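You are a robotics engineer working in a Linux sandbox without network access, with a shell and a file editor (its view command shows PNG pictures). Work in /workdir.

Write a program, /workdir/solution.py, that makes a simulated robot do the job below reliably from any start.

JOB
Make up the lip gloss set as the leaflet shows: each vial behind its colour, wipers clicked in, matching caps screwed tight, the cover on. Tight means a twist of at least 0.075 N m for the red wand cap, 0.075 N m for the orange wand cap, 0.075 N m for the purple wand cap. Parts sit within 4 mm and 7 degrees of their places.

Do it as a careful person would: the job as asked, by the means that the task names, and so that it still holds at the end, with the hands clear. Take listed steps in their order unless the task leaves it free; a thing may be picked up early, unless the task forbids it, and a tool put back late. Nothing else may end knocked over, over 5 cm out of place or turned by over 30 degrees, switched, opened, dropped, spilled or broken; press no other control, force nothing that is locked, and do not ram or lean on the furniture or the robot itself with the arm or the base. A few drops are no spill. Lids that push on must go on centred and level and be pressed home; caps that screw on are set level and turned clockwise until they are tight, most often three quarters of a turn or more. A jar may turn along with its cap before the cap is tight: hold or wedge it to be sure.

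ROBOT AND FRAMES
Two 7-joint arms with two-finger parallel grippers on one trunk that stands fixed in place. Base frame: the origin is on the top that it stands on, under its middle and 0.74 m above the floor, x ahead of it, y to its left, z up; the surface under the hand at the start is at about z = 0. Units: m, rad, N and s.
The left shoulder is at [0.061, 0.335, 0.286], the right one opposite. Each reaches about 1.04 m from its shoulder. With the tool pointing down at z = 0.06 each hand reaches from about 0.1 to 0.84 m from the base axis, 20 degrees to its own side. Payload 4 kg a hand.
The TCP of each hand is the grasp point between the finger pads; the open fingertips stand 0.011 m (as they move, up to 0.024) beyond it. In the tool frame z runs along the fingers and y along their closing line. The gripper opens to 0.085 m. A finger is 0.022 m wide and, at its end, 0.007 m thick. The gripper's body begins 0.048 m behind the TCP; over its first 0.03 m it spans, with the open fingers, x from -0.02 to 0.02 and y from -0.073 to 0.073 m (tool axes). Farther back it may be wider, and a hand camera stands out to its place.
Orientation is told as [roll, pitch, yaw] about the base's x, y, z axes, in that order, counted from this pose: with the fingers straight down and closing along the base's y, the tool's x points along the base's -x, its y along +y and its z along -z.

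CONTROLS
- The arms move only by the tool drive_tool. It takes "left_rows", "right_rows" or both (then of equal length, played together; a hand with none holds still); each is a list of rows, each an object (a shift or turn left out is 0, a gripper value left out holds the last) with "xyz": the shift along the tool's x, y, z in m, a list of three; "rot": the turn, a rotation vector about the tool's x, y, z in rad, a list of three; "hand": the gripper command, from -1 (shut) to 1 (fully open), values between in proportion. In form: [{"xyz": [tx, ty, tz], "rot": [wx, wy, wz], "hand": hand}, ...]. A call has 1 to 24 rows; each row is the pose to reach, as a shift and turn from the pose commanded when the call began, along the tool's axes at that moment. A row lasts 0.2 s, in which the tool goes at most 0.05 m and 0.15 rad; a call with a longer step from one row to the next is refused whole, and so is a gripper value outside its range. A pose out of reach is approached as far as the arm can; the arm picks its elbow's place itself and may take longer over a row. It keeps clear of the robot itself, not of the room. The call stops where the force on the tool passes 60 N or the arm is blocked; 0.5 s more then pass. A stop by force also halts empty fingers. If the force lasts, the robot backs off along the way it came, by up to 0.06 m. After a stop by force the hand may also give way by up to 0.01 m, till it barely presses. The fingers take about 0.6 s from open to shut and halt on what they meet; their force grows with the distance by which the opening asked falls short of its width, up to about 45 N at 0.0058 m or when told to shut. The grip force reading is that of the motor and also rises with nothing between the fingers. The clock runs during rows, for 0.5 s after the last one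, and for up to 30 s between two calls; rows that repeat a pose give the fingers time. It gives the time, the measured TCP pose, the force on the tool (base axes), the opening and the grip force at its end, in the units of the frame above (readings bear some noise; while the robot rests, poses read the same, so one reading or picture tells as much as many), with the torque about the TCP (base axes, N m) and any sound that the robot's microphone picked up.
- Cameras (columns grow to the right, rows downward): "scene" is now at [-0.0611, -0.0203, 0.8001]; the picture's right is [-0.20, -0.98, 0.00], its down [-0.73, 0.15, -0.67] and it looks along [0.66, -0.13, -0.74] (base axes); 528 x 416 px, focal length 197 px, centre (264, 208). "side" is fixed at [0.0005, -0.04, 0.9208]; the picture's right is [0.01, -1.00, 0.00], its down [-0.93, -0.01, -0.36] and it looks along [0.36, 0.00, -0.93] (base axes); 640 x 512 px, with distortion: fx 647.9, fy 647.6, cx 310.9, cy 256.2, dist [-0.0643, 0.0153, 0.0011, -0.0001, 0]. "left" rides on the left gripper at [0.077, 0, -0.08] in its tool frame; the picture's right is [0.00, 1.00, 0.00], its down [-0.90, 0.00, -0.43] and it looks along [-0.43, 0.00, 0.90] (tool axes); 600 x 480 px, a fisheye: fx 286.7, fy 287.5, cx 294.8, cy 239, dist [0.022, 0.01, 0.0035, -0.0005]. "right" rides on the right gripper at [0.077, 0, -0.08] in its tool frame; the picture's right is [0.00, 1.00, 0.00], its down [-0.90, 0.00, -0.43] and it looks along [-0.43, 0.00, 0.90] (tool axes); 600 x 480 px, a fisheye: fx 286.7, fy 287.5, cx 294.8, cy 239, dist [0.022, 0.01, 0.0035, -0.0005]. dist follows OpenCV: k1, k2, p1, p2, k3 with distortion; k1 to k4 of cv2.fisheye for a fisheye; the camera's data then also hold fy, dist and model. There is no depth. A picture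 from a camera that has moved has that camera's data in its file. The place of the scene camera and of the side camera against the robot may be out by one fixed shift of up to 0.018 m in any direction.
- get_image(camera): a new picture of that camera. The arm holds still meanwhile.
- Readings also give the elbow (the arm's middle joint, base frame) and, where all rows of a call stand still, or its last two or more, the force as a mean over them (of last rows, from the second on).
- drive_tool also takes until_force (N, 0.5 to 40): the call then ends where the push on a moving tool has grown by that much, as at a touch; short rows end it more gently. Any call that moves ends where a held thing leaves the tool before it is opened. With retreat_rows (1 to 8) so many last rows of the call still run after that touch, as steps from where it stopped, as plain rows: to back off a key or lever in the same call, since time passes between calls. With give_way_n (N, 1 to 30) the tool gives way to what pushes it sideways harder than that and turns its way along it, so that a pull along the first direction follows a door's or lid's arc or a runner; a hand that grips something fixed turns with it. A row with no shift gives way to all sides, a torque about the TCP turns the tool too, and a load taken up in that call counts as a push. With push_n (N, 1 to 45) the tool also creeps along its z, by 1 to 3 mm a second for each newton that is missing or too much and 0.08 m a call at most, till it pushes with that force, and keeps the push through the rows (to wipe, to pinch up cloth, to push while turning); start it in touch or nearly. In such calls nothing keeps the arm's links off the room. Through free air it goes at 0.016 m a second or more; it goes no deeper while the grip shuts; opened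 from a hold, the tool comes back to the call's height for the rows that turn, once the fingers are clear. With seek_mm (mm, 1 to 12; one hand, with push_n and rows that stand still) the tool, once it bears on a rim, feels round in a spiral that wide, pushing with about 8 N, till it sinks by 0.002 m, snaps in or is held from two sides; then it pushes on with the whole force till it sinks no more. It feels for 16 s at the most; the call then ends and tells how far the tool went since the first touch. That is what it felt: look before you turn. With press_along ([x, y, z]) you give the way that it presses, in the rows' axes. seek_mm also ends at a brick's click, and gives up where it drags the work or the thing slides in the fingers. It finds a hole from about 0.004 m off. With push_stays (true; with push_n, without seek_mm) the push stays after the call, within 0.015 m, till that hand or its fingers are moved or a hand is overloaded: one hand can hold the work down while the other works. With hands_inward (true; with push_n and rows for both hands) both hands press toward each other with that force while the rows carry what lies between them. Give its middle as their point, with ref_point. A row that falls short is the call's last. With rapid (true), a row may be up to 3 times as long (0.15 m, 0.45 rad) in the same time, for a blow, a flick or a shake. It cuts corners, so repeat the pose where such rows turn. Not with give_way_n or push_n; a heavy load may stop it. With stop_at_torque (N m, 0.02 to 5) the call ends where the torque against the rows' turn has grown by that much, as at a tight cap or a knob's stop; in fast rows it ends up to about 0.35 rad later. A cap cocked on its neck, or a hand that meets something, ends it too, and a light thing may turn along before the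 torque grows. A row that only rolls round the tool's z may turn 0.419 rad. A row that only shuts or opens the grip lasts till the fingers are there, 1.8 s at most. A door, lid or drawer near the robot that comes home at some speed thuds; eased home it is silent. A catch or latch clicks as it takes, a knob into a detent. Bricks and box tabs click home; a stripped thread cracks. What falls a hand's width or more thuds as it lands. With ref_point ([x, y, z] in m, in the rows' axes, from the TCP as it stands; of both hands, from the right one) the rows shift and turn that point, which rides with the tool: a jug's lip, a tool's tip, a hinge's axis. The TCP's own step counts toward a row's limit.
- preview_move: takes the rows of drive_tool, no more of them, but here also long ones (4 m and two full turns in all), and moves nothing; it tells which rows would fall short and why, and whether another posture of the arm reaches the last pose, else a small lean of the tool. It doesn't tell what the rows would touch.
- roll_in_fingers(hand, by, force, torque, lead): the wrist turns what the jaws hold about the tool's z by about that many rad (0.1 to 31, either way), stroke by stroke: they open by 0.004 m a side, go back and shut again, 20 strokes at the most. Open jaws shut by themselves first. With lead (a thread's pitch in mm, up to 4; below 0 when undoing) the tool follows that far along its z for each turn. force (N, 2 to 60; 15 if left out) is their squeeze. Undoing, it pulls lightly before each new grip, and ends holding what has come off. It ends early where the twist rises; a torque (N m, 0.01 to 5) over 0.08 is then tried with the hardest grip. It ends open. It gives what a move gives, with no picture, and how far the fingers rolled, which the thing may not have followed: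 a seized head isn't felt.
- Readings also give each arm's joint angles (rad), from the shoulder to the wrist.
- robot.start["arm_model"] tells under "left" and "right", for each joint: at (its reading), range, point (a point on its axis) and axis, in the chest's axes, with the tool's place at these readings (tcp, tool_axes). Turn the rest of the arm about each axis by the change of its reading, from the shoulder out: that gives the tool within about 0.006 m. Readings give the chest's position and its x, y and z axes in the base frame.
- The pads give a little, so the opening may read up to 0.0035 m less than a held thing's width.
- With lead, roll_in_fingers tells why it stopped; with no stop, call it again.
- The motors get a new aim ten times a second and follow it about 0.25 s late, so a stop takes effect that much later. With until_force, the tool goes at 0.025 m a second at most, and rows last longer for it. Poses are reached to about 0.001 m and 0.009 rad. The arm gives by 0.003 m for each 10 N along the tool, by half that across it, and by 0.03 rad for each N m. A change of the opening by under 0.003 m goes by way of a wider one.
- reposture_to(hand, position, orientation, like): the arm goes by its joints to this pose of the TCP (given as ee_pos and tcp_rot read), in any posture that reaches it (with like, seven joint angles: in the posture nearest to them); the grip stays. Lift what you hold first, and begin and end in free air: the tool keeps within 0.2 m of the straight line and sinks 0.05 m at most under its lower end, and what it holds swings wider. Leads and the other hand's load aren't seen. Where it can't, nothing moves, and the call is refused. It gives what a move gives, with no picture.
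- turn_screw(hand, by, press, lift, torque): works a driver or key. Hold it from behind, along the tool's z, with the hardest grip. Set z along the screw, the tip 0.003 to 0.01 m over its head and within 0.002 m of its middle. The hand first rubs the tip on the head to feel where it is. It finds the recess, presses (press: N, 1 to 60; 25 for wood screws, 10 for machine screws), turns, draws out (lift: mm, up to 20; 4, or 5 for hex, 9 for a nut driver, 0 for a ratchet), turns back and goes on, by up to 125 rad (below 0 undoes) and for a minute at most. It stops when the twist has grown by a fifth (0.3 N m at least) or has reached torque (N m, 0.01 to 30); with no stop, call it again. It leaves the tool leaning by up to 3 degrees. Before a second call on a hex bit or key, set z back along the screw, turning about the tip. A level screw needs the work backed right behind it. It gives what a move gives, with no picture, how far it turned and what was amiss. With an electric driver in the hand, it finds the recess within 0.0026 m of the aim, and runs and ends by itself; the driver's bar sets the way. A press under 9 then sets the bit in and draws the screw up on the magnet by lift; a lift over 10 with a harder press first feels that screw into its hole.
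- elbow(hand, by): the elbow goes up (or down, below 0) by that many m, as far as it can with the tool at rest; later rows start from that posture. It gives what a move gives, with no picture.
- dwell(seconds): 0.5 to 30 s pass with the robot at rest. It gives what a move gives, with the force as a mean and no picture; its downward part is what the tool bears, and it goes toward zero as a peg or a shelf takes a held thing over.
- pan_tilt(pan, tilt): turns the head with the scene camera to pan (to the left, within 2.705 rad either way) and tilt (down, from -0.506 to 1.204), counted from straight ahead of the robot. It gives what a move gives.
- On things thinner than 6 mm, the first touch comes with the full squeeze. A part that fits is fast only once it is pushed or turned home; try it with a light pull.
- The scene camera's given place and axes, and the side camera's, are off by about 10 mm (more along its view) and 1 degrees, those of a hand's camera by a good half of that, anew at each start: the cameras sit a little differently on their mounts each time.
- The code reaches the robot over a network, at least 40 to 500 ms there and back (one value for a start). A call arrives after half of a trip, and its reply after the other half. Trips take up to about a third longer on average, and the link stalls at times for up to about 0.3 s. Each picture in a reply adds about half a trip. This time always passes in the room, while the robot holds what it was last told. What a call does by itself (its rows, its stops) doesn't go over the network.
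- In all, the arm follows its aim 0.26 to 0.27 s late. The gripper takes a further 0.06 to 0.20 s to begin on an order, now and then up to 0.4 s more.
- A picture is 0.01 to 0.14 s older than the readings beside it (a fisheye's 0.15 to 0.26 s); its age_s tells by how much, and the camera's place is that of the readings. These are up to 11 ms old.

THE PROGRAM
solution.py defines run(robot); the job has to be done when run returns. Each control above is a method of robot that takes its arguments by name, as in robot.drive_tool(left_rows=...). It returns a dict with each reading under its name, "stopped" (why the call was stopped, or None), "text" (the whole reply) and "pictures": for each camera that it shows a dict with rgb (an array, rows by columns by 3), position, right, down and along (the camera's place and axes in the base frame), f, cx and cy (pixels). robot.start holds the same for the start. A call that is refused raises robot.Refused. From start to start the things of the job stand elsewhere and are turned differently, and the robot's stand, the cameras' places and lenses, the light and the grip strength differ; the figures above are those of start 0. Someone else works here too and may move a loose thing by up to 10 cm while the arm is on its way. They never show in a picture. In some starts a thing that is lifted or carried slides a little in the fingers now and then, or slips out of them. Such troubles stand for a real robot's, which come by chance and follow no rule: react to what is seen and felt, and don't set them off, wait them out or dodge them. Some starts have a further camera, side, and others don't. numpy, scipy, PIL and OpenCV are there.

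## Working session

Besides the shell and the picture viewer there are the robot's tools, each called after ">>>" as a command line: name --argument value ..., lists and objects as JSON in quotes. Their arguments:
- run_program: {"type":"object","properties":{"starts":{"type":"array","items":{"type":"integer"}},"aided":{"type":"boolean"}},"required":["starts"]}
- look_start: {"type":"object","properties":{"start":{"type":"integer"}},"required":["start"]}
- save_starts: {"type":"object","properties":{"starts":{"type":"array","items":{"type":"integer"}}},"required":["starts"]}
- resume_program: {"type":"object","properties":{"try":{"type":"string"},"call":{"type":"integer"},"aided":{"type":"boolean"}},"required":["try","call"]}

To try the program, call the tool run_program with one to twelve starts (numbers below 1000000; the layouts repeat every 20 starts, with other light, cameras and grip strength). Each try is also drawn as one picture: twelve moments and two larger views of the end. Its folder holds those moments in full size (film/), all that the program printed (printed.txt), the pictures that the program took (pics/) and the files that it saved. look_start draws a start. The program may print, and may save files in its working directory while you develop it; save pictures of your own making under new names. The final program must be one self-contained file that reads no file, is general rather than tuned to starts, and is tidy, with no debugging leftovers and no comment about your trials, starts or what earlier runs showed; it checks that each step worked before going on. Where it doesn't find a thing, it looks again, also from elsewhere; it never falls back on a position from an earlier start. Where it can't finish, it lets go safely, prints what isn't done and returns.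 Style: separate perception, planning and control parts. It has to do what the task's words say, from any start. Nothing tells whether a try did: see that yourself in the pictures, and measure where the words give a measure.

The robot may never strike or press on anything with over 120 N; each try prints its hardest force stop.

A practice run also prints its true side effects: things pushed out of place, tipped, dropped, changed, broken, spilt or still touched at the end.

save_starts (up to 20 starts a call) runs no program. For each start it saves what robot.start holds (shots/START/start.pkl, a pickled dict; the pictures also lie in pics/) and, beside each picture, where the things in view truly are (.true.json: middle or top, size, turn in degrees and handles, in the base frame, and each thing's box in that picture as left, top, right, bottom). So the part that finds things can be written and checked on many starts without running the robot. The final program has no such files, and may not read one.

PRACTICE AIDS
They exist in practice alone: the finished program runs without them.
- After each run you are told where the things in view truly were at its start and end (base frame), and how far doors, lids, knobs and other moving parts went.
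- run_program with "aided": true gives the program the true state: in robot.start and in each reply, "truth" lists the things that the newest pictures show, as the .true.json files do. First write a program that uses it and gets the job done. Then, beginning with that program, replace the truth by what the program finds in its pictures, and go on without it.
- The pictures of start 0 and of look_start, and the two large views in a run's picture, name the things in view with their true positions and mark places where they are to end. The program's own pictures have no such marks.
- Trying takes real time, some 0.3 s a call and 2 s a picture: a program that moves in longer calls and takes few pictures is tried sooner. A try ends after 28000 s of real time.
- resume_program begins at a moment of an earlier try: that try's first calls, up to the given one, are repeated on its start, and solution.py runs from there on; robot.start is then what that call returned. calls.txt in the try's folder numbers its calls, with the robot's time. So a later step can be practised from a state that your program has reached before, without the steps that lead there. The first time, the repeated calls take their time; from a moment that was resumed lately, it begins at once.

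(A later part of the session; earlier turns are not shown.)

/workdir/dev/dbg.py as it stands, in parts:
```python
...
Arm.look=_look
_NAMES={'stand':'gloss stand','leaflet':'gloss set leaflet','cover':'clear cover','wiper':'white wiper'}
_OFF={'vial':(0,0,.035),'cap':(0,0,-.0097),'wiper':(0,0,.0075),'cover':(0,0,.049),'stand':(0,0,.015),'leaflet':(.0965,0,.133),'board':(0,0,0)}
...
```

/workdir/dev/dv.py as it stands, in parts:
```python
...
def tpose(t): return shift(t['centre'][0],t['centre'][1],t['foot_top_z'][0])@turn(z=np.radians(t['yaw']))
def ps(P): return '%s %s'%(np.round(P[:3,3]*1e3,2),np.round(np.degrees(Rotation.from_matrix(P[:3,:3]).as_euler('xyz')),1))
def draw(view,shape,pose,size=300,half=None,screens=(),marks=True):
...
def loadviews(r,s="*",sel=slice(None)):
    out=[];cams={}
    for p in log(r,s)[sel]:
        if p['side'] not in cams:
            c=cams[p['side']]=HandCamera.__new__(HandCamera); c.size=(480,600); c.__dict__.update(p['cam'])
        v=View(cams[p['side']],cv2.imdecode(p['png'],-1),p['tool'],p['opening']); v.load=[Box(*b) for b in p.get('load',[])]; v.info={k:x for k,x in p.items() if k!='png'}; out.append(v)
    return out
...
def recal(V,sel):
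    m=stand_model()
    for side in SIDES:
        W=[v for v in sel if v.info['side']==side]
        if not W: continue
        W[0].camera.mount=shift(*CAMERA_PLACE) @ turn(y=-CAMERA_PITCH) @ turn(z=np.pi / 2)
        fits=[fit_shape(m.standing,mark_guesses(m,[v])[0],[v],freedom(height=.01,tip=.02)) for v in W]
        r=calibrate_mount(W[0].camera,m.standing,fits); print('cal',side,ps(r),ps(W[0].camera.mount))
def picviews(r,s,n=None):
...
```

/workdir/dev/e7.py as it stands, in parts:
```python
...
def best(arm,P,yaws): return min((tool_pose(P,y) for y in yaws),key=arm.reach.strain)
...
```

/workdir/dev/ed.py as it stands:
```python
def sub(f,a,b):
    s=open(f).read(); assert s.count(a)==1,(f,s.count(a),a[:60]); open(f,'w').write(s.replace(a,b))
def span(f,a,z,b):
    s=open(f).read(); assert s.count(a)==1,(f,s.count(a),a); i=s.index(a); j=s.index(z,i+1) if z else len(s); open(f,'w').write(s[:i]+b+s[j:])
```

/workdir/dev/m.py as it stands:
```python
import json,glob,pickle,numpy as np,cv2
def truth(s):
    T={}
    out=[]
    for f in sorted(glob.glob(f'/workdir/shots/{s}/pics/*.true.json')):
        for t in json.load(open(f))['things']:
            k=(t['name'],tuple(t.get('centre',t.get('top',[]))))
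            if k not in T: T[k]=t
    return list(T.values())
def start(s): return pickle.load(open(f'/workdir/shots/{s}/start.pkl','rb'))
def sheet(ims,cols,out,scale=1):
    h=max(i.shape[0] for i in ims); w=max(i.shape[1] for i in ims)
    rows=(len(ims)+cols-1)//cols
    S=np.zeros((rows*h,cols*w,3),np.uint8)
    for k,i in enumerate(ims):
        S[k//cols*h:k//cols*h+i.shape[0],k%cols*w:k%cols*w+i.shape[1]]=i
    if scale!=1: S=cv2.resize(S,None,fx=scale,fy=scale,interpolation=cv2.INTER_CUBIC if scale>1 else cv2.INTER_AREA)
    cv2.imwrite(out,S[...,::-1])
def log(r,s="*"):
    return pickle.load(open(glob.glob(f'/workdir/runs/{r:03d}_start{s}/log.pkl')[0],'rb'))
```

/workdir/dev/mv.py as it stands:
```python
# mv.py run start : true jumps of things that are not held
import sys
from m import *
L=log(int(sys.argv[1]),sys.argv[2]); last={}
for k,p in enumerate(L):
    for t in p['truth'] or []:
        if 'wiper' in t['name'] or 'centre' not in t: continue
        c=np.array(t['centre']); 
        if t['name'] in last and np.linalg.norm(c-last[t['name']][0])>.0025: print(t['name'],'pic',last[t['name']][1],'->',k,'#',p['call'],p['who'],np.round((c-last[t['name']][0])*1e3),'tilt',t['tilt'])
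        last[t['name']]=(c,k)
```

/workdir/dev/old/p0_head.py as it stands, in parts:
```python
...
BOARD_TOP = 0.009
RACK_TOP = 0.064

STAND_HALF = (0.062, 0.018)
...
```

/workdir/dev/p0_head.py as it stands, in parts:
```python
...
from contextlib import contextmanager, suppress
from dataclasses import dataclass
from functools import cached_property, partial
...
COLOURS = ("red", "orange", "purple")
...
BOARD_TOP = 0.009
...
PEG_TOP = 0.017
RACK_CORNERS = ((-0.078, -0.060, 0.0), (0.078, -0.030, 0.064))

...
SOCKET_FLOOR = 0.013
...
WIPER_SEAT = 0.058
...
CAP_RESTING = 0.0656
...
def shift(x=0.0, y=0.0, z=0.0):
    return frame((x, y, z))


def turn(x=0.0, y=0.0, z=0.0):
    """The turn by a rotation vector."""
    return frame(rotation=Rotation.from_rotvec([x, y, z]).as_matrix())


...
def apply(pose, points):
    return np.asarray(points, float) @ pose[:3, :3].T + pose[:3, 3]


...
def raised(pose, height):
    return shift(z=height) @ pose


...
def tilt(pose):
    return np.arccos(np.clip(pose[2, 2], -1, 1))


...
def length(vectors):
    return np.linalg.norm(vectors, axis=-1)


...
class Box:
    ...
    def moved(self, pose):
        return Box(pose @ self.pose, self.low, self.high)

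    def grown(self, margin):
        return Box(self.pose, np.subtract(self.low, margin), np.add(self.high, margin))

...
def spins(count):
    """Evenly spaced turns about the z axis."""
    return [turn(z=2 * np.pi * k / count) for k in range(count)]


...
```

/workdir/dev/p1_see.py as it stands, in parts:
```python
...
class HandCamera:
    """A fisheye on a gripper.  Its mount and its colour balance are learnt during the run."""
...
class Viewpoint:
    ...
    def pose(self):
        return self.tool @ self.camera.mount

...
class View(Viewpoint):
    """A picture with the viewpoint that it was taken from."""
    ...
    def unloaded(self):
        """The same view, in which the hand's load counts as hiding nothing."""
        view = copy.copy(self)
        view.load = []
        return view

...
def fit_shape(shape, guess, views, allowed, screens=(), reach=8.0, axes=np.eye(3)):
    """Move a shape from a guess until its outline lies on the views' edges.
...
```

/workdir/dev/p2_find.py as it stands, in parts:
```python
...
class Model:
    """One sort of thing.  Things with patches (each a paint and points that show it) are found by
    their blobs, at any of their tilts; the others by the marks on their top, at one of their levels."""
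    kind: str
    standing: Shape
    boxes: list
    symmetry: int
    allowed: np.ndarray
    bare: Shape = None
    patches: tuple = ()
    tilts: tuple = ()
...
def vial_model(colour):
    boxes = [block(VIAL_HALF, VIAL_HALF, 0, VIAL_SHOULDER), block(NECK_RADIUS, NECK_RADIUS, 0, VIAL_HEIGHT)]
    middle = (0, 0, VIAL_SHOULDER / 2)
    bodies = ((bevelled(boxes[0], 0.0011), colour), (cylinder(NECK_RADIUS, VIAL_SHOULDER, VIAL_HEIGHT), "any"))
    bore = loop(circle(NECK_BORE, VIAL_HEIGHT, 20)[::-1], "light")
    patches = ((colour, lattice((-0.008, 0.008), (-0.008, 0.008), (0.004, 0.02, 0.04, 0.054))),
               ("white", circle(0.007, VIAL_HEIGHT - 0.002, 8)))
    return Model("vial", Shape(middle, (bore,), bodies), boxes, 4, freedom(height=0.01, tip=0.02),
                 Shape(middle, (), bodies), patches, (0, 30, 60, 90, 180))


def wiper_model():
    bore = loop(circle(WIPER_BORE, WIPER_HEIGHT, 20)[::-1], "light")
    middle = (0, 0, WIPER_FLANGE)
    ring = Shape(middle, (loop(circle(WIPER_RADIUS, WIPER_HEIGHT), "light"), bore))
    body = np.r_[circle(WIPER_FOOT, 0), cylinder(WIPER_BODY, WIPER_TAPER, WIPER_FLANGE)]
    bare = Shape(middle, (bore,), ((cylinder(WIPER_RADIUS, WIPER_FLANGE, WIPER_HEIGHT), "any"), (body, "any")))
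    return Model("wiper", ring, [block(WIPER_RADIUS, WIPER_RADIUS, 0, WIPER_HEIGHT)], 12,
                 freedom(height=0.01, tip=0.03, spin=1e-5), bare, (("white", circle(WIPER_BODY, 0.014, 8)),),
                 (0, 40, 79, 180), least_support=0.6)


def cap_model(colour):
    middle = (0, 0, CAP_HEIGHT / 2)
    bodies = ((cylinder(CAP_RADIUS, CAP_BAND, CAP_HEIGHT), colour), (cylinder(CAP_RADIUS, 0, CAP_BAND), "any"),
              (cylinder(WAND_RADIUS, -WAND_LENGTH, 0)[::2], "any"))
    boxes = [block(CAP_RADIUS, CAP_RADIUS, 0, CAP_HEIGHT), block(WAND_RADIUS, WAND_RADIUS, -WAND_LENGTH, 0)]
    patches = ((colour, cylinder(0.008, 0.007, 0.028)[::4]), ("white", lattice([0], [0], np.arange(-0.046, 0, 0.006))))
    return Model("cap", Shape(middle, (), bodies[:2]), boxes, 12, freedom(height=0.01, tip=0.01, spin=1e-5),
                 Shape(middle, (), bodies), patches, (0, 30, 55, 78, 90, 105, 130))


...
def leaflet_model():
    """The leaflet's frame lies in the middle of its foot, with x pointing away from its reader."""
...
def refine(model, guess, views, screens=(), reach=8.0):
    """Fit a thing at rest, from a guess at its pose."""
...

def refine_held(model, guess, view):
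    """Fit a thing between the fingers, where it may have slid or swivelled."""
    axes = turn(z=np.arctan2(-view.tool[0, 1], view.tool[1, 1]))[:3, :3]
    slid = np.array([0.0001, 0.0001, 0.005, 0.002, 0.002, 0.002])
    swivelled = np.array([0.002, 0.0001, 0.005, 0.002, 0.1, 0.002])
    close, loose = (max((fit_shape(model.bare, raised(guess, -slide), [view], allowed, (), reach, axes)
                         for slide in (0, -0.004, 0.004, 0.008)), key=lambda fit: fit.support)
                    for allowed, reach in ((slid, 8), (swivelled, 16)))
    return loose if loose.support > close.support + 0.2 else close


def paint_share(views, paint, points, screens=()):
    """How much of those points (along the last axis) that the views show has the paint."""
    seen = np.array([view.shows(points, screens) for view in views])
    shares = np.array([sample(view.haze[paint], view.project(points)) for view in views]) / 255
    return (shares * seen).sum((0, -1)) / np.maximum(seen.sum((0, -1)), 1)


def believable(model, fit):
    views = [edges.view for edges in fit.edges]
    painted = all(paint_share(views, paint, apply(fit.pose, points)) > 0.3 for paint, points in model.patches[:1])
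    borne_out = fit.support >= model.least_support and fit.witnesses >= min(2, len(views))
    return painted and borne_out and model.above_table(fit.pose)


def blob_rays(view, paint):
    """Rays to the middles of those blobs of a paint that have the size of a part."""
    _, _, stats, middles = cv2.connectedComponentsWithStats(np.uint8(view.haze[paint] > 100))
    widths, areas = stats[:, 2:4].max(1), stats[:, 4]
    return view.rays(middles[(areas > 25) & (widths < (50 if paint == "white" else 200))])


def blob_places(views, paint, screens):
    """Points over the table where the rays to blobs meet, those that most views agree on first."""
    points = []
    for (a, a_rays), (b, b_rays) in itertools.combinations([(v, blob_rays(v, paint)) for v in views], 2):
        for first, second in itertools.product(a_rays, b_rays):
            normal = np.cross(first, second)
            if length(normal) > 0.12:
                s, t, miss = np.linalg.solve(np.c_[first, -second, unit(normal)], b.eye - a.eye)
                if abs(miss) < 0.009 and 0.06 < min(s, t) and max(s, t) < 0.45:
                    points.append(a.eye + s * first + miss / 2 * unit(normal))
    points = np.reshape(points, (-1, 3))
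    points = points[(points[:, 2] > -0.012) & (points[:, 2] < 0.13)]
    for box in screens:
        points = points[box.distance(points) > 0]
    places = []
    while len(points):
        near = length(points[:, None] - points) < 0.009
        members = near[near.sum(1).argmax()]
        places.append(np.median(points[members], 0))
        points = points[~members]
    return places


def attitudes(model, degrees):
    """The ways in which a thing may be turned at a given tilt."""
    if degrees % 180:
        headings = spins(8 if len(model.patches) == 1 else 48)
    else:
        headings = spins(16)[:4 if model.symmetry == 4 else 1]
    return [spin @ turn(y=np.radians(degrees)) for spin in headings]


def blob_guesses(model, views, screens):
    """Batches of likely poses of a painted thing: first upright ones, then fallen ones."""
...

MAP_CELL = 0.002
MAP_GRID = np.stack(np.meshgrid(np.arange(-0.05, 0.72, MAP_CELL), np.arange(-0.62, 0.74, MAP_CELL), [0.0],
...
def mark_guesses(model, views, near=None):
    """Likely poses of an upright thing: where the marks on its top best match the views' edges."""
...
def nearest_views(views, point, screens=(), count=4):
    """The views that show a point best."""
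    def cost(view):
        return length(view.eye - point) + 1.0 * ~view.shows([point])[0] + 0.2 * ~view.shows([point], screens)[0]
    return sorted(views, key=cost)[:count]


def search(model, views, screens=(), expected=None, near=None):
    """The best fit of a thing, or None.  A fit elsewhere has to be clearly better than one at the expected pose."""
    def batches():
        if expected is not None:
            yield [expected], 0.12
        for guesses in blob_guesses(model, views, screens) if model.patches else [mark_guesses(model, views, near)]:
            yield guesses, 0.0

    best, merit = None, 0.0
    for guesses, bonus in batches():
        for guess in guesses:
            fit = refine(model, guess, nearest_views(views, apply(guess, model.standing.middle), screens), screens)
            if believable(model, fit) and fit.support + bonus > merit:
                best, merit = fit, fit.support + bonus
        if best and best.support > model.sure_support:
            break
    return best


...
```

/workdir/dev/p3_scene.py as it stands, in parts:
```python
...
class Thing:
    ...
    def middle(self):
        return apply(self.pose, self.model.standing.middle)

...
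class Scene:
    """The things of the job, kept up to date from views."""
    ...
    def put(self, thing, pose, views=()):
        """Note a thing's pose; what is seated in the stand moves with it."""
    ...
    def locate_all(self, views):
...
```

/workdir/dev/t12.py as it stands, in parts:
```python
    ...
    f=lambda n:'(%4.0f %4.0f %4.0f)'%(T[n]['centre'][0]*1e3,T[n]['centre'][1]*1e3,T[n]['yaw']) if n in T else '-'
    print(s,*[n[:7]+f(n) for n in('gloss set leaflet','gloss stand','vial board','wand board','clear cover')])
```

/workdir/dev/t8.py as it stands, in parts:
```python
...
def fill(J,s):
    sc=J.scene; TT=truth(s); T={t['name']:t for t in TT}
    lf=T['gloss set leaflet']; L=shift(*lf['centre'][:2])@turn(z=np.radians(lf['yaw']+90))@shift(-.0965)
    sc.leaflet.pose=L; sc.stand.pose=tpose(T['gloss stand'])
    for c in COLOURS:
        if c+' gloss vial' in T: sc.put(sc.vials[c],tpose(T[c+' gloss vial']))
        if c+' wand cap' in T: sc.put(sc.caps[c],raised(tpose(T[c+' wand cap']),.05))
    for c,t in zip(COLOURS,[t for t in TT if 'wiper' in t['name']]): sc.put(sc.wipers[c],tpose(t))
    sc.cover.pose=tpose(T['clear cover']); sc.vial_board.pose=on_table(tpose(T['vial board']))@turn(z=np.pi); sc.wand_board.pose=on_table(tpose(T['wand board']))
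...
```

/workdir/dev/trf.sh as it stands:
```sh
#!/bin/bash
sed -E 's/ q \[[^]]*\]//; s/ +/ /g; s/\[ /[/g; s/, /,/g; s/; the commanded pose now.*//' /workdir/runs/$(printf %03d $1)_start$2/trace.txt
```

```bash
cd /workdir/dev; ./trf.sh 15 4 | sed -n '214,300p' | grep -E "LOC|CONF|HELD|PIC|grasp|grope" | cut -c1-250; python3 mv.py 15 4 | head
```

```text
 LOC stand [53,54] True sup 0.76 1.1s [160.1 19.9 0. ] [0. 0. 77.3] ERR [0.1 -0.1 -0. ] yaw 78.0 tilt 0
 LOC orange vial [53,54] True sup 0.80 0.2s [160.4 19.4 13.3] [0. 0. -102.3] ERR [0.4 0.4 0.3] yaw 167.0 tilt 0
#183 fit_vial>inspect>look_at>look PIC 55
#185 fit_vial>inspect>look_at>look PIC 56
 LOC purple vial [55,56] True sup 0.82 0.2s [339. 344.4 9.4] [0. -0. 19.8] ERR [0. 0.4 0.4] yaw -160.0 tilt 0
#189 fit_vial>take>look PIC 57
 CONF purple vial True sup 0.82/85 [339. 344.4 9.3] [0. -0. 20.4] ERR [0. 0.4 0.3] yaw -160.0 tilt 0
#191 t=540 fit_vial>take>grasp>squeeze>set_opening L [338.9 344.5 64.3] [-0.003,0.0,-2.803] F [-0.8,0.9,0.2] T [0.01,0.02,-0.02] w 22.2 22.1 | 
#196 fit_vial>insert>hover>look PIC 58
 HELD purple vial sup 0.50/38 moved [-14.8 -0. 8.5] [0. 19.5 -0. ] ERR [0.9 2.8 6.7] yaw 77.0 tilt 0
 CONF stand True sup 0.70/221 [160.2 20.2 0. ] [0. 0. 77.3] ERR [0.2 0.2 0. ] yaw 78.0 tilt 0
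#198 t=577 fit_vial>insert>lower>grope {'push_n': 6,'seek_mm': 5,'press_along': [-0.31551563859272713,0.0018978394886862704,0.9489184791164615]} L [171.6 64.5 83.1] [-0.004,0.317,1.353] F [1.2,0.7,3.9] T [-0.01,-0.03,0.01] w 22.2 21.9 | left hand out
#203 fit_vial>insert>hover>look PIC 59
 HELD purple vial sup 0.57/51 moved [13.2 -0. -8.1] [0. -17.8 0. ] ERR [-0.8 -2.6 -4. ] yaw -102.0 tilt 19
 CONF stand False sup 0.56/106 [160.2 20.2 0. ] [0. 0. 77.3] ERR [-0.8 1.2 0. ] yaw 77.0 tilt 0
#206 fit_vial>insert>hover>inspect>look_at>look PIC 60
#208 fit_vial>insert>hover>inspect>look_at>look PIC 61
 LOC stand [60,61] True sup 0.87 0.1s [160.9 19.4 0. ] [0. 0. 76.7] ERR [-0.1 0.4 0. ] yaw 77.0 tilt 0
#211 fit_vial>insert>hover>look PIC 62
 HELD purple vial sup 0.65/43 moved [-4.8 -0. 6.3] [0. 9.6 0. ] ERR [0.8 3.1 2.4] yaw 77.0 tilt 1
 CONF stand True sup 0.67/204 [161. 19.6 0. ] [0. 0. 76.6] ERR [-0. 0.6 0. ] yaw 77.0 tilt 0
#217 t=656 fit_vial>insert>lower>grope {'push_n': 6,'seek_mm': 5,'press_along': [-0.19278539057312089,-1.3877787807814457e-17,0.9812409455284514]} L [170.7 68.8 83.3] [0.001,0.199,1.352] F [-0.4,1.8,6.3] T [0.04,0.01,0.03] w 22.2 21.9 | the left tool
#221 fit_vial>insert>hover>look PIC 63
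 HELD purple vial sup 0.31/42 moved [0. -0. -0.5] [0. -0. 0.] ERR [-0.4 -3.3 1.9] yaw -103.0 tilt 11
 CONF stand False sup 0.34/122 [161. 19.6 0. ] [0. 0. 76.6] ERR [1. -2.4 0. ] yaw 78.0 tilt 0
#224 fit_vial>insert>hover>inspect>look_at>look PIC 64
#226 fit_vial>insert>hover>inspect>look_at>look PIC 65
 LOC stand [64,65] True sup 0.89 0.1s [160.4 22.3 0. ] [0. 0. 77.9] ERR [0.4 0.3 0. ] yaw 78.0 tilt 0
#229 fit_vial>insert>hover>look PIC 66
 HELD purple vial sup 0.26/42 moved [-0. 0. -0.6] [0. 0. 0.] ERR [-0.4 -3.3 1.7] yaw -102.0 tilt 11
 CONF stand True sup 0.76/119 [160.4 22.3 0. ] [0. 0. 77.8] ERR [0.4 0.3 0. ] yaw 78.0 tilt 0
#236 t=728 fit_vial>insert>lower>grope {'push_n': 6,'seek_mm': 5,'press_along': [-0.1996492978749009,0.0019597335305309993,0.9798654587761261]} L [165.8 59.1 77.7] [0.014,0.189,-1.771] F [0.1,-0.9,0.6] T [-0.08,0.03,0.04] w 22.2 22.1 | the left tool 
#249 fit_vial>inspect>look_at>look PIC 67
#251 fit_vial>inspect>look_at>look PIC 68
gloss stand pic 30 -> 31 # 101 prepare_stand>make_stand_workable>relocate>inspect>look_at>look [48.  7.  0.] tilt 0
red gloss vial pic 45 -> 46 # 141 fit_vial>insert>hover>look [-201. -292.   35.] tilt 0
red gloss vial pic 46 -> 47 # 151 fit_vial>inspect>look_at>look [ -1.   0. -31.] tilt 0
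orange gloss vial pic 51 -> 52 # 169 fit_vial>insert>hover>look [-212. -212.   34.] tilt 0
orange gloss vial pic 52 -> 53 # 179 fit_vial>inspect>look_at>look [  0.  -1. -30.] tilt 0
purple gloss vial pic 57 -> 58 # 196 fit_vial>insert>hover>look [-169. -282.   35.] tilt 0
purple gloss vial pic 58 -> 59 # 203 fit_vial>insert>hover>look [ 0.  4. -6.] tilt 19
purple gloss vial pic 59 -> 60 # 206 fit_vial>insert>hover>inspect>look_at>look [-10.  -6.  92.] tilt 1
purple gloss vial pic 60 -> 61 # 208 fit_vial>insert>hover>inspect>look_at>look [-40.  41.   0.] tilt 1
purple gloss vial pic 61 -> 62 # 211 fit_vial>insert>hover>look [ 50. -46. -83.] tilt 1
```

```bash
cd /workdir/dev; cat > t14.py <<'EOF'
from dv import *
V=loadviews(15,4,slice(40,76)); ims=[]
for k in (46,52,58,62):
    v=V[k-40].unloaded(); n,h=v.info['held']; m=vial_model(n.split()[0]); P=v.tool@h
    ims+=[draw(v,m.bare,P,380,marks=False)]
for k in (46,52,58,62):
    v=V[k-40].unloaded(); n,h=v.info['held']; m=vial_model(n.split()[0]); P=v.tool@h
    ims+=[draw(v,m.bare,P,380)]
sheet(ims,4,'/workdir/view/a.png')
EOF
python3 t14.py
```

```text
(no output)
```

View /workdir/view/a.png

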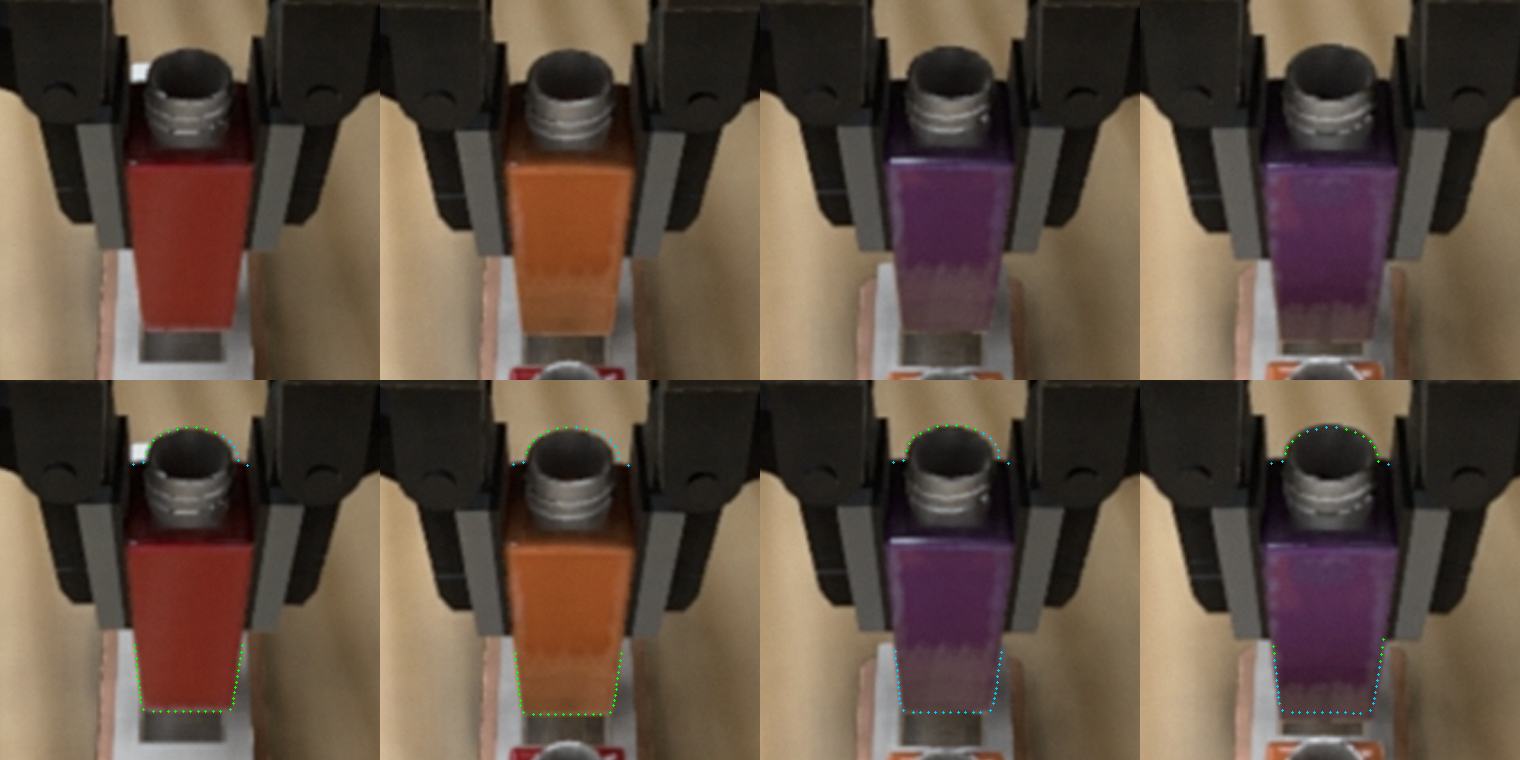

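```bash
cd /workdir/dev; cat > e1.py <<'EOF'
from ed import *
f='p2_find.py'
span(f,'''def refine_held''','''def paint_share''','''def refine_held(model, guess, view):
    """Fit a thing between the fingers, where it may have slid or swivelled.
    Its glossy faces mirror the table there, so any tint counts as its colour."""
    shape = replace(model.bare, bodies=[(body, "tint" if cue in COLOURS else cue) for body, cue in model.bare.bodies])
    axes = turn(z=np.arctan2(-view.tool[0, 1], view.tool[1, 1]))[:3, :3]
    slid = np.array([0.0001, 0.0001, 0.005, 0.002, 0.002, 0.002])
    swivelled = np.array([0.002, 0.0001, 0.005, 0.002, 0.1, 0.002])
    close, loose = (max((fit_shape(shape, raised(guess, -slide), [view], allowed, (), reach, axes)
                         for slide in (0, -0.004, 0.004, 0.008)), key=lambda fit: fit.support)
                    for allowed, reach in ((slid, 8), (swivelled, 16)))
    return loose if loose.support > max(0.6, close.support + 0.2) else close


''')
sub('p0_head.py','import dataclass','import dataclass, replace')
EOF
python3 e1.py; cat > t11.py <<'EOF'
# held fits on all logged hover pictures
from dv import *
OFF={'vial':(0,0,.035),'cap':(0,0,-.0097),'wiper':(0,0,.0075),'cover':(0,0,.049),'stand':(0,0,.015)}
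sc=Scene(); TH={t.name:t for t in sc.parts}
for d in sorted(glob.glob('/workdir/runs/%s_start*/log.pkl'%sys.argv[1])):
    r,s=int(d.split('/')[-2][:3]),int(d.split('start')[1].split('/')[0]); L=log(r,s); out=[]
    for k,p in enumerate(L):
        if p.get('held') and p['who'].endswith('hover>look'):
            c=HandCamera.__new__(HandCamera); c.size=(480,600); c.__dict__.update(p['cam'])
            v=View(c,cv2.imdecode(p['png'],-1),p['tool'],p['opening']); n,h=p['held']; m=TH[n].model
            f=refine_held(m,v.tool@h,v); ce=apply(f.pose,OFF[m.kind])
            T=[t for t in p['truth'] or [] if m.kind in t['name'] and 'board' not in t['name']]
            t=min(T,key=lambda t:length(ce-t['centre'])) if T else None
            out.append('%d:%s %.2f %s t%.0f/%s'%(k,n[0]+m.kind[:2],f.support,t and np.round((ce-t['centre'])*1e3,1),np.degrees(tilt(f.pose)),t and t['tilt']))
    print(r,s,' | '.join(out))
EOF
python3 t11.py '01[345]' | sed -E 's/ +/ /g'
```

```text
13 0 25:rvi 0.93 [ 0. -0.3 -0.2] t0/0 | 26:rvi 0.80 [-1.8 1. -2. ] t0/1 | 27:rvi 0.93 [-2. 1.8 -2.2] t0/1 | 28:rvi 0.80 [-2.8 2.2 -2.7] t0/1 | 29:rvi 0.80 [-1.9 1.3 -2.7] t0/1 | 30:rvi 0.86 [-2.7 1.8 -2.7] t0/1 | 31:rvi 0.80 [-2.6 0.9 -2. ] t0/1 | 32:rvi 0.79 [-2.1 1.4 -2.8] t0/1 | 33:rvi 0.80 [-2.6 2.1 -2.2] t0/1 | 37:rvi 0.93 [ 0.4 -0. 0.5] t0/0 | 38:rvi 0.81 [-2.6 1.9 -2.4] t0/1 | 39:rvi 0.82 [-2.4 1.8 -4.8] t0/1 | 40:rvi 0.81 [-2.5 1.3 -2.7] t0/1 | 46:ovi 0.94 [-0.4 0.2 -0.2] t0/0 | 47:ovi 0.94 [ 0. 0.1 -0.6] t0/0 | 53:pvi 0.96 [-0.3 0.5 0. ] t0/0 | 54:pvi 0.84 [-2.4 1.3 -1.8] t0/1 | 55:pvi 0.82 [-1.9 1.6 -2. ] t0/1 | 56:pvi 0.86 [-2. 1.3 -1.6] t0/0 | 57:pvi 0.89 [-1.4 1.5 -2.2] t0/0 | 58:pvi 0.91 [-2.3 1.8 -2.2] t0/1 | 59:pvi 0.89 [-2.1 1.7 -1.8] t0/1 | 65:wwi 0.65 [-0. 0.3 0.5] t0/1 | 72:wwi 0.75 [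 1.6 -0.8 1.8] t0/2 | 79:wwi 0.67 [-0.3 -0.1 -0.3] t0/1 | 86:rca 0.71 [-0.2 -0. -0.2] t0/0 | 95:oca 0.61 [-1. 0.6 0.5] t0/1 | 104:pca 0.53 [ 0.1 -0.4 1. ] t0/0 | 113:cco 0.75 [-0.8 0.7 -0.1] t0/0
13 13 25:rvi 0.91 [-0.9 0.3 -1.3] t0/0 | 31:ovi 0.89 [ 0.2 -0.1 -0.8] t0/0 | 37:pvi 0.84 [-0.1 -0.2 -0.2] t0/0 | 38:pvi 0.72 [-1.9 1.8 -3.3] t0/1 | 39:pvi 0.78 [-2.7 2.1 -2.9] t0/1 | 40:pvi 0.76 [-2.2 1.6 -3.2] t0/1 | 41:pvi 0.75 [-2.4 2.1 -3.7] t0/1 | 42:pvi 0.95 [-1.7 1.5 -3. ] t2/1 | 43:pvi 0.98 [-2.3 1.5 -3.1] t1/1 | 44:pvi 0.93 [-1.8 1.7 -3. ] t1/1 | 45:pvi 0.78 [-2.5 1.9 -4.7] t0/1 | 51:wwi 0.59 [-0.2 -0.9 -0.4] t0/1 | 58:wwi 0.57 [-0.7 0.7 -1.1] t0/2 | 65:wwi 0.85 [ 0.2 0.4 -0.7] t0/3 | 72:rca 0.70 [-0. -0.2 0.2] t0/0 | 81:oca 0.83 [-0.4 0.3 0.2] t0/0 | 90:pca 0.75 [-0.3 -0.1 -0.1] t0/0 | 104:cco 0.73 [ 0.4 -0.3 0.2] t0/0
13 5 25:rvi 0.95 [ 0.1 -0. -0.2] t0/0 | 26:rvi 0.76 [-1.7 0.3 -0.8] t0/0 | 27:rvi 0.80 [-2.2 0.7 -0.7] t0/0 | 28:rvi 0.80 [-1.9 0.6 -0.9] t0/0 | 34:ovi 0.98 [-0.7 0.4 0.2] t0/0 | 40:pvi 0.71 [-0.6 -0.5 0.2] t0/0 | 46:wwi 0.66 [-0.4 0.5 -0.7] t0/0 | 56:wwi 0.91 [-0.6 -0. 1. ] t0/0 | 63:wwi 0.94 [ 1.1 -0.7 1.3] t0/1 | 70:rca 0.57 [ 0.1 -0.6 -0.1] t0/0 | 79:oca 0.81 [ 0.5 -0.2 -0. ] t0/0
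15 1 25:rvi 0.92 [ 0. 0. -0.7] t0/0 | 31:ovi 0.94 [ 0.3 0.1 -0.2] t0/0 | 34:ovi 0.94 [ 0.1 0.1 -0.4] t0/0 | 40:pvi 0.98 [-0.3 0.2 -1.3] t0/0
15 12 25:rvi 0.97 [-0.3 1. -0.8] t5/6 | 31:ovi 0.94 [-0.6 0.8 -1.6] t0/0
15 17 25:rvi 0.75 [-0.3 0.3 -0.1] t0/0 | 31:ovi 0.42 [-0.1 0.5 -0.4] t0/0 | 37:pvi 0.68 [-0.1 -0.2 -0.7] t0/0 | 38:pvi 0.56 [-0.2 -0.4 -0.5] t0/0 | 41:pvi 0.77 [-0.8 0. -1.2] t0/0
15 2 
15 3 49:rvi 0.94 [ 0. -0.1 0.6] t0/1 | 55:ovi 0.87 [-0.2 0.2 0.5] t0/0 | 61:pvi 0.92 [-0.3 -0.3 1.2] t0/0
15 4 46:rvi 0.90 [ 0.1 -0.1 0.3] t0/0 | 52:ovi 0.94 [0.3 0.6 0.3] t0/0 | 58:pvi 0.82 [ 0.2 -0.2 0. ] t0/0 | 59:pvi 0.83 [ -0.1 0.4 -12.1] t13/19 | 62:pvi 0.79 [ 1.1 4.1 -7.6] t0/1 | 63:pvi 0.96 [-0.1 -2.1 -2.6] t12/11 | 66:pvi 0.92 [-0.1 -2.3 -3.2] t12/11 | 70:pvi 0.84 [-0.1 0.1 0.1] t0/0 | 73:pvi 0.84 [-0.7 0.8 -0.4] t0/0
```

```bash
cd /workdir/dev; ./trf.sh 15 12 | grep -E "LOC|SETBACK|CONF" | cut -c1-170 | sed -n '1,45p'
```

```text
 LOC leaflet [0,1,2,3,4,5] True sup 0.69 0.1s [413.7 56.7 0. ] [-0. 0. 2.5] ERR [0.1 6.9 0. ] yaw -87.0 tilt 0
 LOC red vial [0,1,2,3,4,5] True sup 0.90 2.3s [288.7 307.7 9.5] [0. -0. 85.6] ERR [-0.3 -0.3 0.5] yaw -97.0 tilt 0
 LOC orange vial [0,1,2,3,4,5] True sup 0.90 2.6s [282. 253.5 7.8] [-0. -0. -5.5] ERR [-0. 0.5 -1.2] yaw -97.0 tilt 0
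 LOC purple vial [0,1,2,3,4,5] True sup 0.55 7.2s [295.1 362.6 71.8] [179.7 0.5 -97.1] ERR [-0.1 0.9 -7.2] yaw -97.0 tilt 0
 LOC red cap [0,1,2,3,4,5] True sup 0.88 0.6s [217.9 -234.5 63.9] [-0. 0. 0.] ERR [-0.1 -0.5 -0.8] yaw -86.0 tilt 0
 LOC orange cap [0,1,2,3,4,5] True sup 0.94 1.5s [210. -124.6 64.3] [-0. -0. 0.] ERR [-0. 0.4 -0.4] yaw -86.0 tilt 0
 LOC purple cap [0,1,2,3,4,5] True sup 0.79 0.7s [214.2 -179.5 64.1] [-0. 0. -0.] ERR [0.2 -0.5 -0.6] yaw -86.0 tilt 0
 LOC wiper [0,1,2,3,4,5] True sup 0.88 23.1s [227.4 278.1 5.2] [0. 0. 0.] ERR [-2.6 2.1 -4.3] yaw -45.0 tilt 0
 LOC wiper [0,1,2,3,4,5] True sup 0.88 9.1s [227.4 278.1 5.2] [0. 0. 0.] ERR [-2.6 2.1 -4.3] yaw -45.0 tilt 0
 LOC wiper [0,1,2,3,4,5] True sup 0.88 8.8s [227.4 278.1 5.2] [0. 0. 0.] ERR [-2.6 2.1 -4.3] yaw -45.0 tilt 0
 LOC cover [0,1,2,3,4,5] True sup 0.88 3.6s [309. -172.7 9.1] [-0. -0. -86.] ERR [-0. 0.3 0.1] yaw -86.0 tilt 0
 LOC vial board [0,1,2,3,4,5] True sup 0.91 3.8s [253.2 311.2 0. ] [-0. 0. 83.3] ERR [-0.8 -0.8 -9. ] yaw -97.0 tilt 0
 LOC wand board [0,1,2,3,4,5] True sup 0.78 3.7s [258.3 -176.7 -0. ] [0. 0. -85.9] ERR [-0.7 -0.7 -32. ] yaw -86.0 tilt 0
 LOC red vial [22,23] True sup 0.99 0.1s [288.1 307.9 8.2] [-0. -0. 83.5] ERR [-0.9 -0.1 -0.8] yaw -97.0 tilt 0
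 CONF red vial True sup 1.00/79 [288.3 307.9 8.5] [-0. -0. 82.7] ERR [-0.7 -0.1 -0.5] yaw -97.0 tilt 0
 CONF stand True sup 0.80/366 [333.8 78.4 0. ] [0. 0. -68.] ERR [-0.2 0.4 -0. ] yaw -68.0 tilt 0
 LOC stand [26,27] True sup 0.86 0.1s [333.7 77.9 0. ] [0. 0. -67.9] ERR [-0.3 -0.1 0. ] yaw -68.0 tilt 0
 LOC red vial [26,27] True sup 0.86 0.1s [318.2 116.7 11.8] [0. 0. -69.] ERR [0.2 -0.3 -1.2] yaw 112.0 tilt 0
 LOC orange vial [28,29] True sup 0.98 0.1s [282. 253.3 8.5] [0. -0. -6.3] ERR [-0. 0.3 -0.5] yaw -97.0 tilt 0
 CONF orange vial True sup 0.97/101 [282. 253.1 8.4] [0. -0. -7.2] ERR [0. 0.1 -0.6] yaw -97.0 tilt 0
 CONF stand True sup 0.88/290 [334. 77.7 0. ] [0. 0. -68.] ERR [0. -0.3 -0. ] yaw -68.0 tilt 0
 LOC stand [32,33] True sup 0.86 0.1s [333.8 78.3 0. ] [0. 0. -68.1] ERR [-0.2 0.3 0. ] yaw -68.0 tilt 0
 LOC orange vial [32,33] True sup 0.87 0.2s [333.8 78.3 12.3] [0. 0. -69.4] ERR [-0.2 0.3 -0.7] yaw -158.0 tilt 0
 LOC wiper [34,35,36] True sup 1.00 0.2s [229.7 276.1 9.3] [0. 0. 0.] ERR [-0.3 0. -0.2] yaw -45.0 tilt 0
 LOC wiper [34,35,36] True sup 1.00 0.1s [229.7 276.1 9.3] [0. 0. 0.] ERR [-0.3 0. -0.2] yaw -45.0 tilt 0
 LOC wiper [34,35,36] True sup 1.00 0.1s [229.7 276.1 9.3] [0. 0. 0.] ERR [-0.3 0. -0.2] yaw -45.0 tilt 0
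 LOC purple vial [34,35,36] True sup 0.76 0.1s [294.8 362.7 70.4] [-179.6 -0.1 -96.5] ERR [0. 0.6 -8.6] yaw -97.0 tilt 0
 SETBACK no hand can take hold of the purple vial
 LOC purple vial [37,38,39] True sup 0.82 0.2s [295.1 362.3 69.6] [179.7 0.4 -96.4] ERR [-0.1 0.6 -9.4] yaw -97.0 tilt 0
 SETBACK no hand can take hold of the purple vial
 LOC purple vial [40,41,42] True sup 0.92 0.2s [295.1 362.3 69.4] [179.8 -0.2 -96.1] ERR [-0. 0.2 -9.6] yaw -97.0 tilt 0
 SETBACK no hand can take hold of the purple vial
 LOC purple vial [43,44,45] True sup 0.83 0.2s [294.9 362.2 69.4] [179.8 0.1 -96.2] ERR [-0.2 0.3 -9.6] yaw -97.0 tilt 0
 SETBACK no hand can take hold of the purple vial
 LOC purple vial [46,47,48] True sup 0.87 0.2s [295. 362.5 69.5] [-179.9 -0.1 -96.5] ERR [0. 0.4 -9.5] yaw -97.0 tilt 0
 SETBACK no hand can take hold of the purple vial
 LOC purple vial [49,50,51] True sup 0.75 0.2s [295.1 362.3 69.2] [179.8 0.3 -96.3] ERR [0.1 0.5 -9.8] yaw -97.0 tilt 0
 SETBACK no hand can take hold of the purple vial
```

```bash
cd /workdir/dev; cat > t14.py <<'EOF'
from dv import *
V=loadviews(15,12,slice(34,46)); ims=[]; m=vial_model('purple'); P=shift(.295,.362,.009)@turn(z=np.radians(-97))
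for k in (0,1,2,3): ims+=[draw(V[k],m.standing,P,380,marks=False)]
for k in (0,1,2,3): ims+=[draw(V[k],m.standing,P,380)]
sheet(ims,4,'/workdir/view/a.png')
for k in (0,3,6,9):
    f=refine(m,P,V[k:k+3]); print(f.support,ps(f.pose))
V=loadviews(15,12,slice(22)); W=nearest_views(V,P[:3,3]+(0,0,.03)); f=refine(m,P,W); print(f.support,ps(f.pose),[V.index(w) for w in W],[round(h.mean(),2) for h in f.hits],believable(m,f)); print(np.array(blob_places(V,'purple',[b.grown(.012).moved(shift(.4137,.0567)) for b in leaflet_model().boxes])[:6])*1e3)
EOF
python3 t14.py
```

```text
0.782608695652174 [294.93 362.51   9.04] [  0.    0.  -96.3]
0.8873239436619719 [295.01 362.44   9.11] [ -0.    0.  -96.9]
0.9488372093023256 [294.93 362.22   8.92] [  0.    0.  -96.3]
0.883177570093458 [294.85 362.2    8.89] [ -0.    0.  -96.4]
0.6583629893238434 [294.81 362.47   9.16] [  0.    0.  -96.3] [1, 0, 2, 13] [np.float64(0.73), np.float64(0.62), np.float64(0.75), np.float64(0.54)] True
[[ 213.68 -179.5    84.55]
 [ 297.21  351.13   53.38]
 [ 424.61  175.39   68.59]
 [ 295.07  361.65   62.47]
 [ 296.05  370.94   40.97]
 [ 292.38  368.61   29.04]]
```

View /workdir/view/a.png

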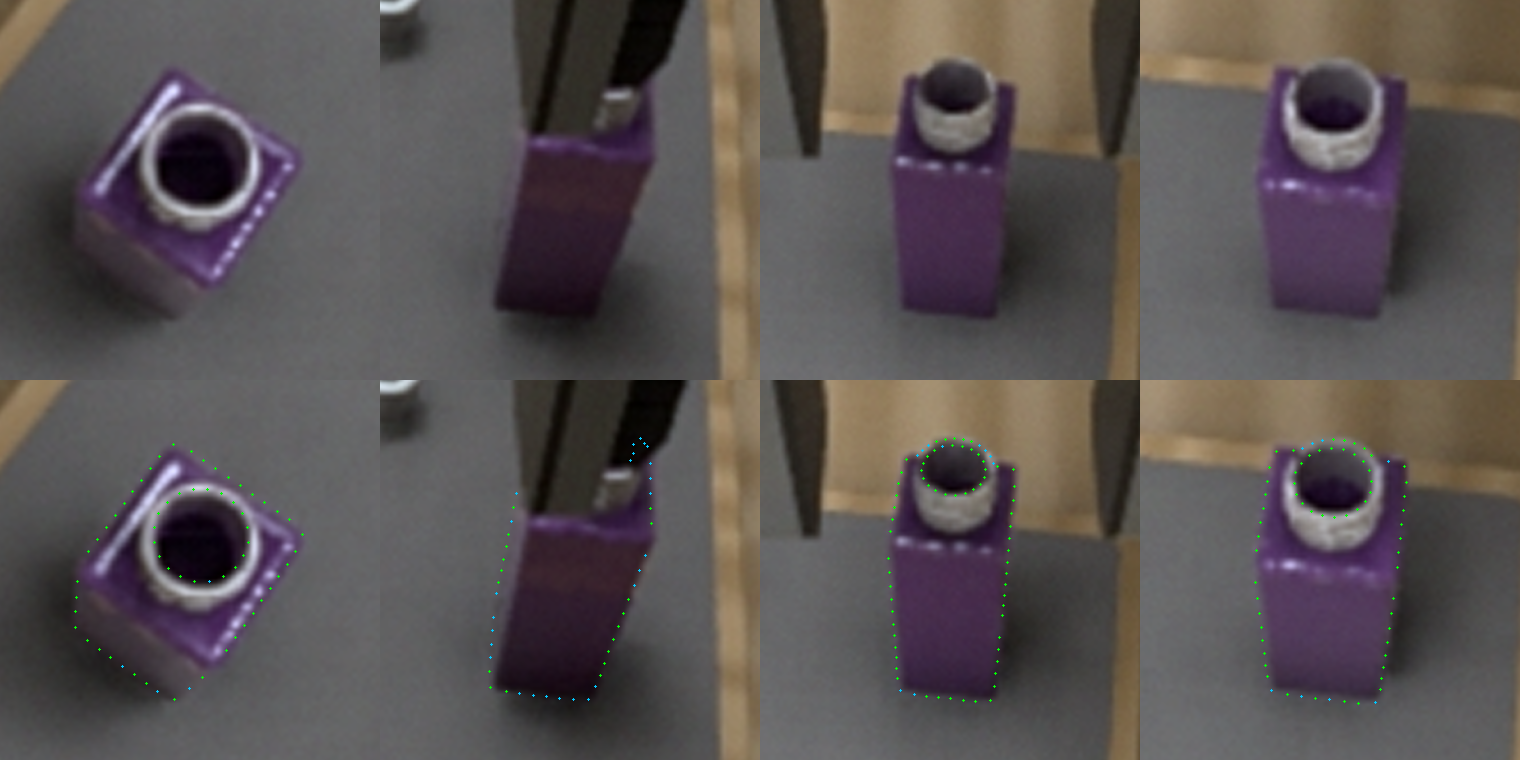

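```bash
cd /workdir/dev; cat > e1.py <<'EOF'
from ed import *
f='p2_find.py'
sub(f,'''    """One sort of thing.  Things with patches (each a paint and points that show it) are found by
    their blobs, at any of their tilts; the others by the marks on their top, at one of their levels."""''',
'''    """One sort of thing, which mostly stands at one of its levels.  Things with patches (each a paint and
    points that show it) are found by their blobs, at any of their tilts; the others by the marks on their top."""''')
sub(f,'patches, (0, 30, 60, 90, 180))','patches, (30, 60, 90), (BOARD_TOP,))')
sub(f,'(0, 40, 79, 180), least_support','(40, 79, 180), (BOARD_TOP, SOCKET_FLOOR + WIPER_SEAT), least_support')
sub(f,'patches, (0, 30, 55, 78, 90, 105, 130))','patches, (30, 55, 78, 90, 105, 130), (RACK_TOP, SOCKET_FLOOR + CAP_RESTING))')
sub('p0_head.py','RACK_CORNERS = ((-0.078, -0.060, 0.0), (0.078, -0.030, 0.064))','RACK_TOP = 0.064\nRACK_CORNERS = ((-0.078, -0.060, 0.0), (0.078, -0.030, RACK_TOP))')
span(f,'''    points = []
    for (a, a_rays)''','''    points = points[(points[:, 2] > -0.012)''','''    points = np.zeros((0, 3))
    for (a, first), (b, second) in itertools.combinations([(view, blob_rays(view, paint)) for view in views], 2):
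        first, second = np.broadcast_arrays(first[:, None], second)
        normal, apart = np.cross(first, second), b.eye - a.eye
        s, t = ((np.cross(apart, rays) * normal).sum(-1) / (length(normal) ** 2 + 1e-9) for rays in (second, first))
        on_first, on_second = a.eye + s[..., None] * first, b.eye + t[..., None] * second
        meet = (length(normal) > 0.12) & (length(on_first - on_second) < 0.009)
        meet &= (np.minimum(s, t) > 0.06) & (np.maximum(s, t) < 0.45)
        points = np.r_[points, (on_first + on_second)[meet] / 2]
''')
span(f,'''def attitudes''','''MAP_CELL =''','''def upright_guesses(model, place):
    """Poses of an upright thing with its middle at a place, or over the level nearest to that."""
    foot = place[2] - model.standing.middle[2]
    level = min(model.levels, key=lambda level: abs(level - foot))
    return [shift(*place[:2], z) @ spin for z in ((level, foot) if abs(level - foot) > 0.004 else (level,))
            for spin in spins(16)[:4 if model.symmetry == 4 else 1]]


def fallen_guesses(model, place, views, screens):
    """Poses of a fallen thing with its middle at a place; of a thing with two paints, those that suit them best."""
    poses = [shift(*place) @ spin @ turn(y=np.radians(degrees)) @ shift(*np.negative(model.standing.middle))
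             for degrees in model.tilts for spin in spins(1 if degrees == 180 else 8 if len(model.patches) == 1 else 48)]
    poses = list(filter(model.above_table, poses))
    if not poses or len(model.patches) == 1:
        return poses
    close = nearest_views(views, place, screens)
    main, other = (paint_share(close, paint, np.array([apply(pose, points) for pose in poses]), screens)
                   for paint, points in model.patches)
    return [poses[k] for k in np.argsort(-main - other / 2)[:4] if main[k] > 0.3]


''')
sub(f,'''        for guesses in blob_guesses(model, views, screens) if model.patches else [mark_guesses(model, views, near)]:
            yield guesses, 0.0
''','''        if model.patches:
            places = blob_places(views, model.patches[0][0], screens)[:6]
            yield from ((upright_guesses(model, place), 0.05) for place in places)
            yield from ((fallen_guesses(model, place, views, screens), 0.0) for place in places)
        else:
            yield mark_guesses(model, views, near), 0.0
''')
sub(f,'''    """The best fit of a thing, or None.  A fit elsewhere has to be clearly better than one at the expected pose."""''',
'''    """The best fit of a thing, or None.  The expected pose gets the benefit of the doubt, then upright ones."""''')
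sub(f,'yield [expected], 0.12','yield [expected], 0.15')
EOF
python3 e1.py; cat > t15.py <<'EOF'
# locate_all on logged survey views
from dv import *
NAMES={'stand':'gloss stand','leaflet':'gloss set leaflet','cover':'clear cover','wiper':'white wiper'}
OFF={'vial':(0,0,.035),'cap':(0,0,-.0097),'wiper':(0,0,.0075),'cover':(0,0,.049),'stand':(0,0,.015),'leaflet':(.0965,0,.133),'board':(0,0,0)}
for a in sys.argv[1:]:
    r,s=map(int,a.split(':')); V=[v for v in loadviews(r,s,slice(23)) if 'survey' in v.info['who'] or 'calibrate' in v.info['who']]
    T=[t for v in V for t in v.info['truth'] or []]+truth(s%20); sc=Scene(); t0=time.time()
    sc.put(sc.stand,tpose([t for t in T if t['name']=='gloss stand'][0])); sc.locate_all(V); out=[]; used=[]
    for th in (sc.leaflet,*sc.parts,sc.vial_board,sc.wand_board):
        if th.pose is None: out.append(th.name+' NONE'); continue
        n=NAMES.get(th.name,th.name.replace(' cap',' wand cap') if 'cap' in th.name else th.name.replace(' vial',' gloss vial'))
        c=apply(th.pose,OFF[th.model.kind]); t=min((t for t in T if t['name']==n),key=lambda t:length(c-t['centre']))
        e=length((c-t['centre'])[:2 if th.model.kind=='board' else 3])*1e3
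        out.append('%s%.0f%s%s'%(th.model.kind[:2],e,'T' if tilt(th.pose)>.05 else '','DUP' if t['centre'] in used else '')); used.append(t['centre'])
    print(a,*out,'%.0fs'%(time.time()-t0),flush=True)
EOF
export OMP_NUM_THREADS=1; python3 t15.py 15:1 15:2 15:3 15:4 13:0 > o1.txt & python3 t15.py 15:12 15:17 13:13 13:5; wait; cat o1.txt
```

```text
15:12 le4 vi1 vi1 vi1 ca1 ca1 ca1 wi5 wi1 wi1 co0 bo1 bo1 25s
15:17 le2 vi1 vi1 vi1 ca1 ca1 ca1 wi1 wi1DUP wi1 co1 bo1 bo1 24s
13:13 le3 vi1 vi1 vi1 ca1 ca0 ca1 wi0 wi0 wi1 co1 bo1 bo0 27s
13:5 le7 vi1 vi1 vi1 ca1 ca0 ca1 wi0 wi0 wi1 co1 bo1 bo1 18s
15:1 le6 vi0 vi1 vi1 ca1 ca1 ca1 wi1 wi1 wi1 co0 bo1 bo0 20s
15:2 le5 vi0 vi1 vi0 ca1 ca2 ca2 wi0 wi1 wi0 co1 bo1 bo1 16s
15:3 le13 vi1 vi1 vi1 ca1 ca2 ca1 wi1 wi0 wi0 co0 bo1 bo1 17s
15:4 le5 vi1 vi1 vi1 ca1 ca0 ca1 wi0 wi0 wi0 co1 bo1 bo1 26s
13:0 le3 vi1 vi1 vi1 ca0 ca0 ca1 wi1 wi0 wi1 co0 bo1 bo1 21s
```

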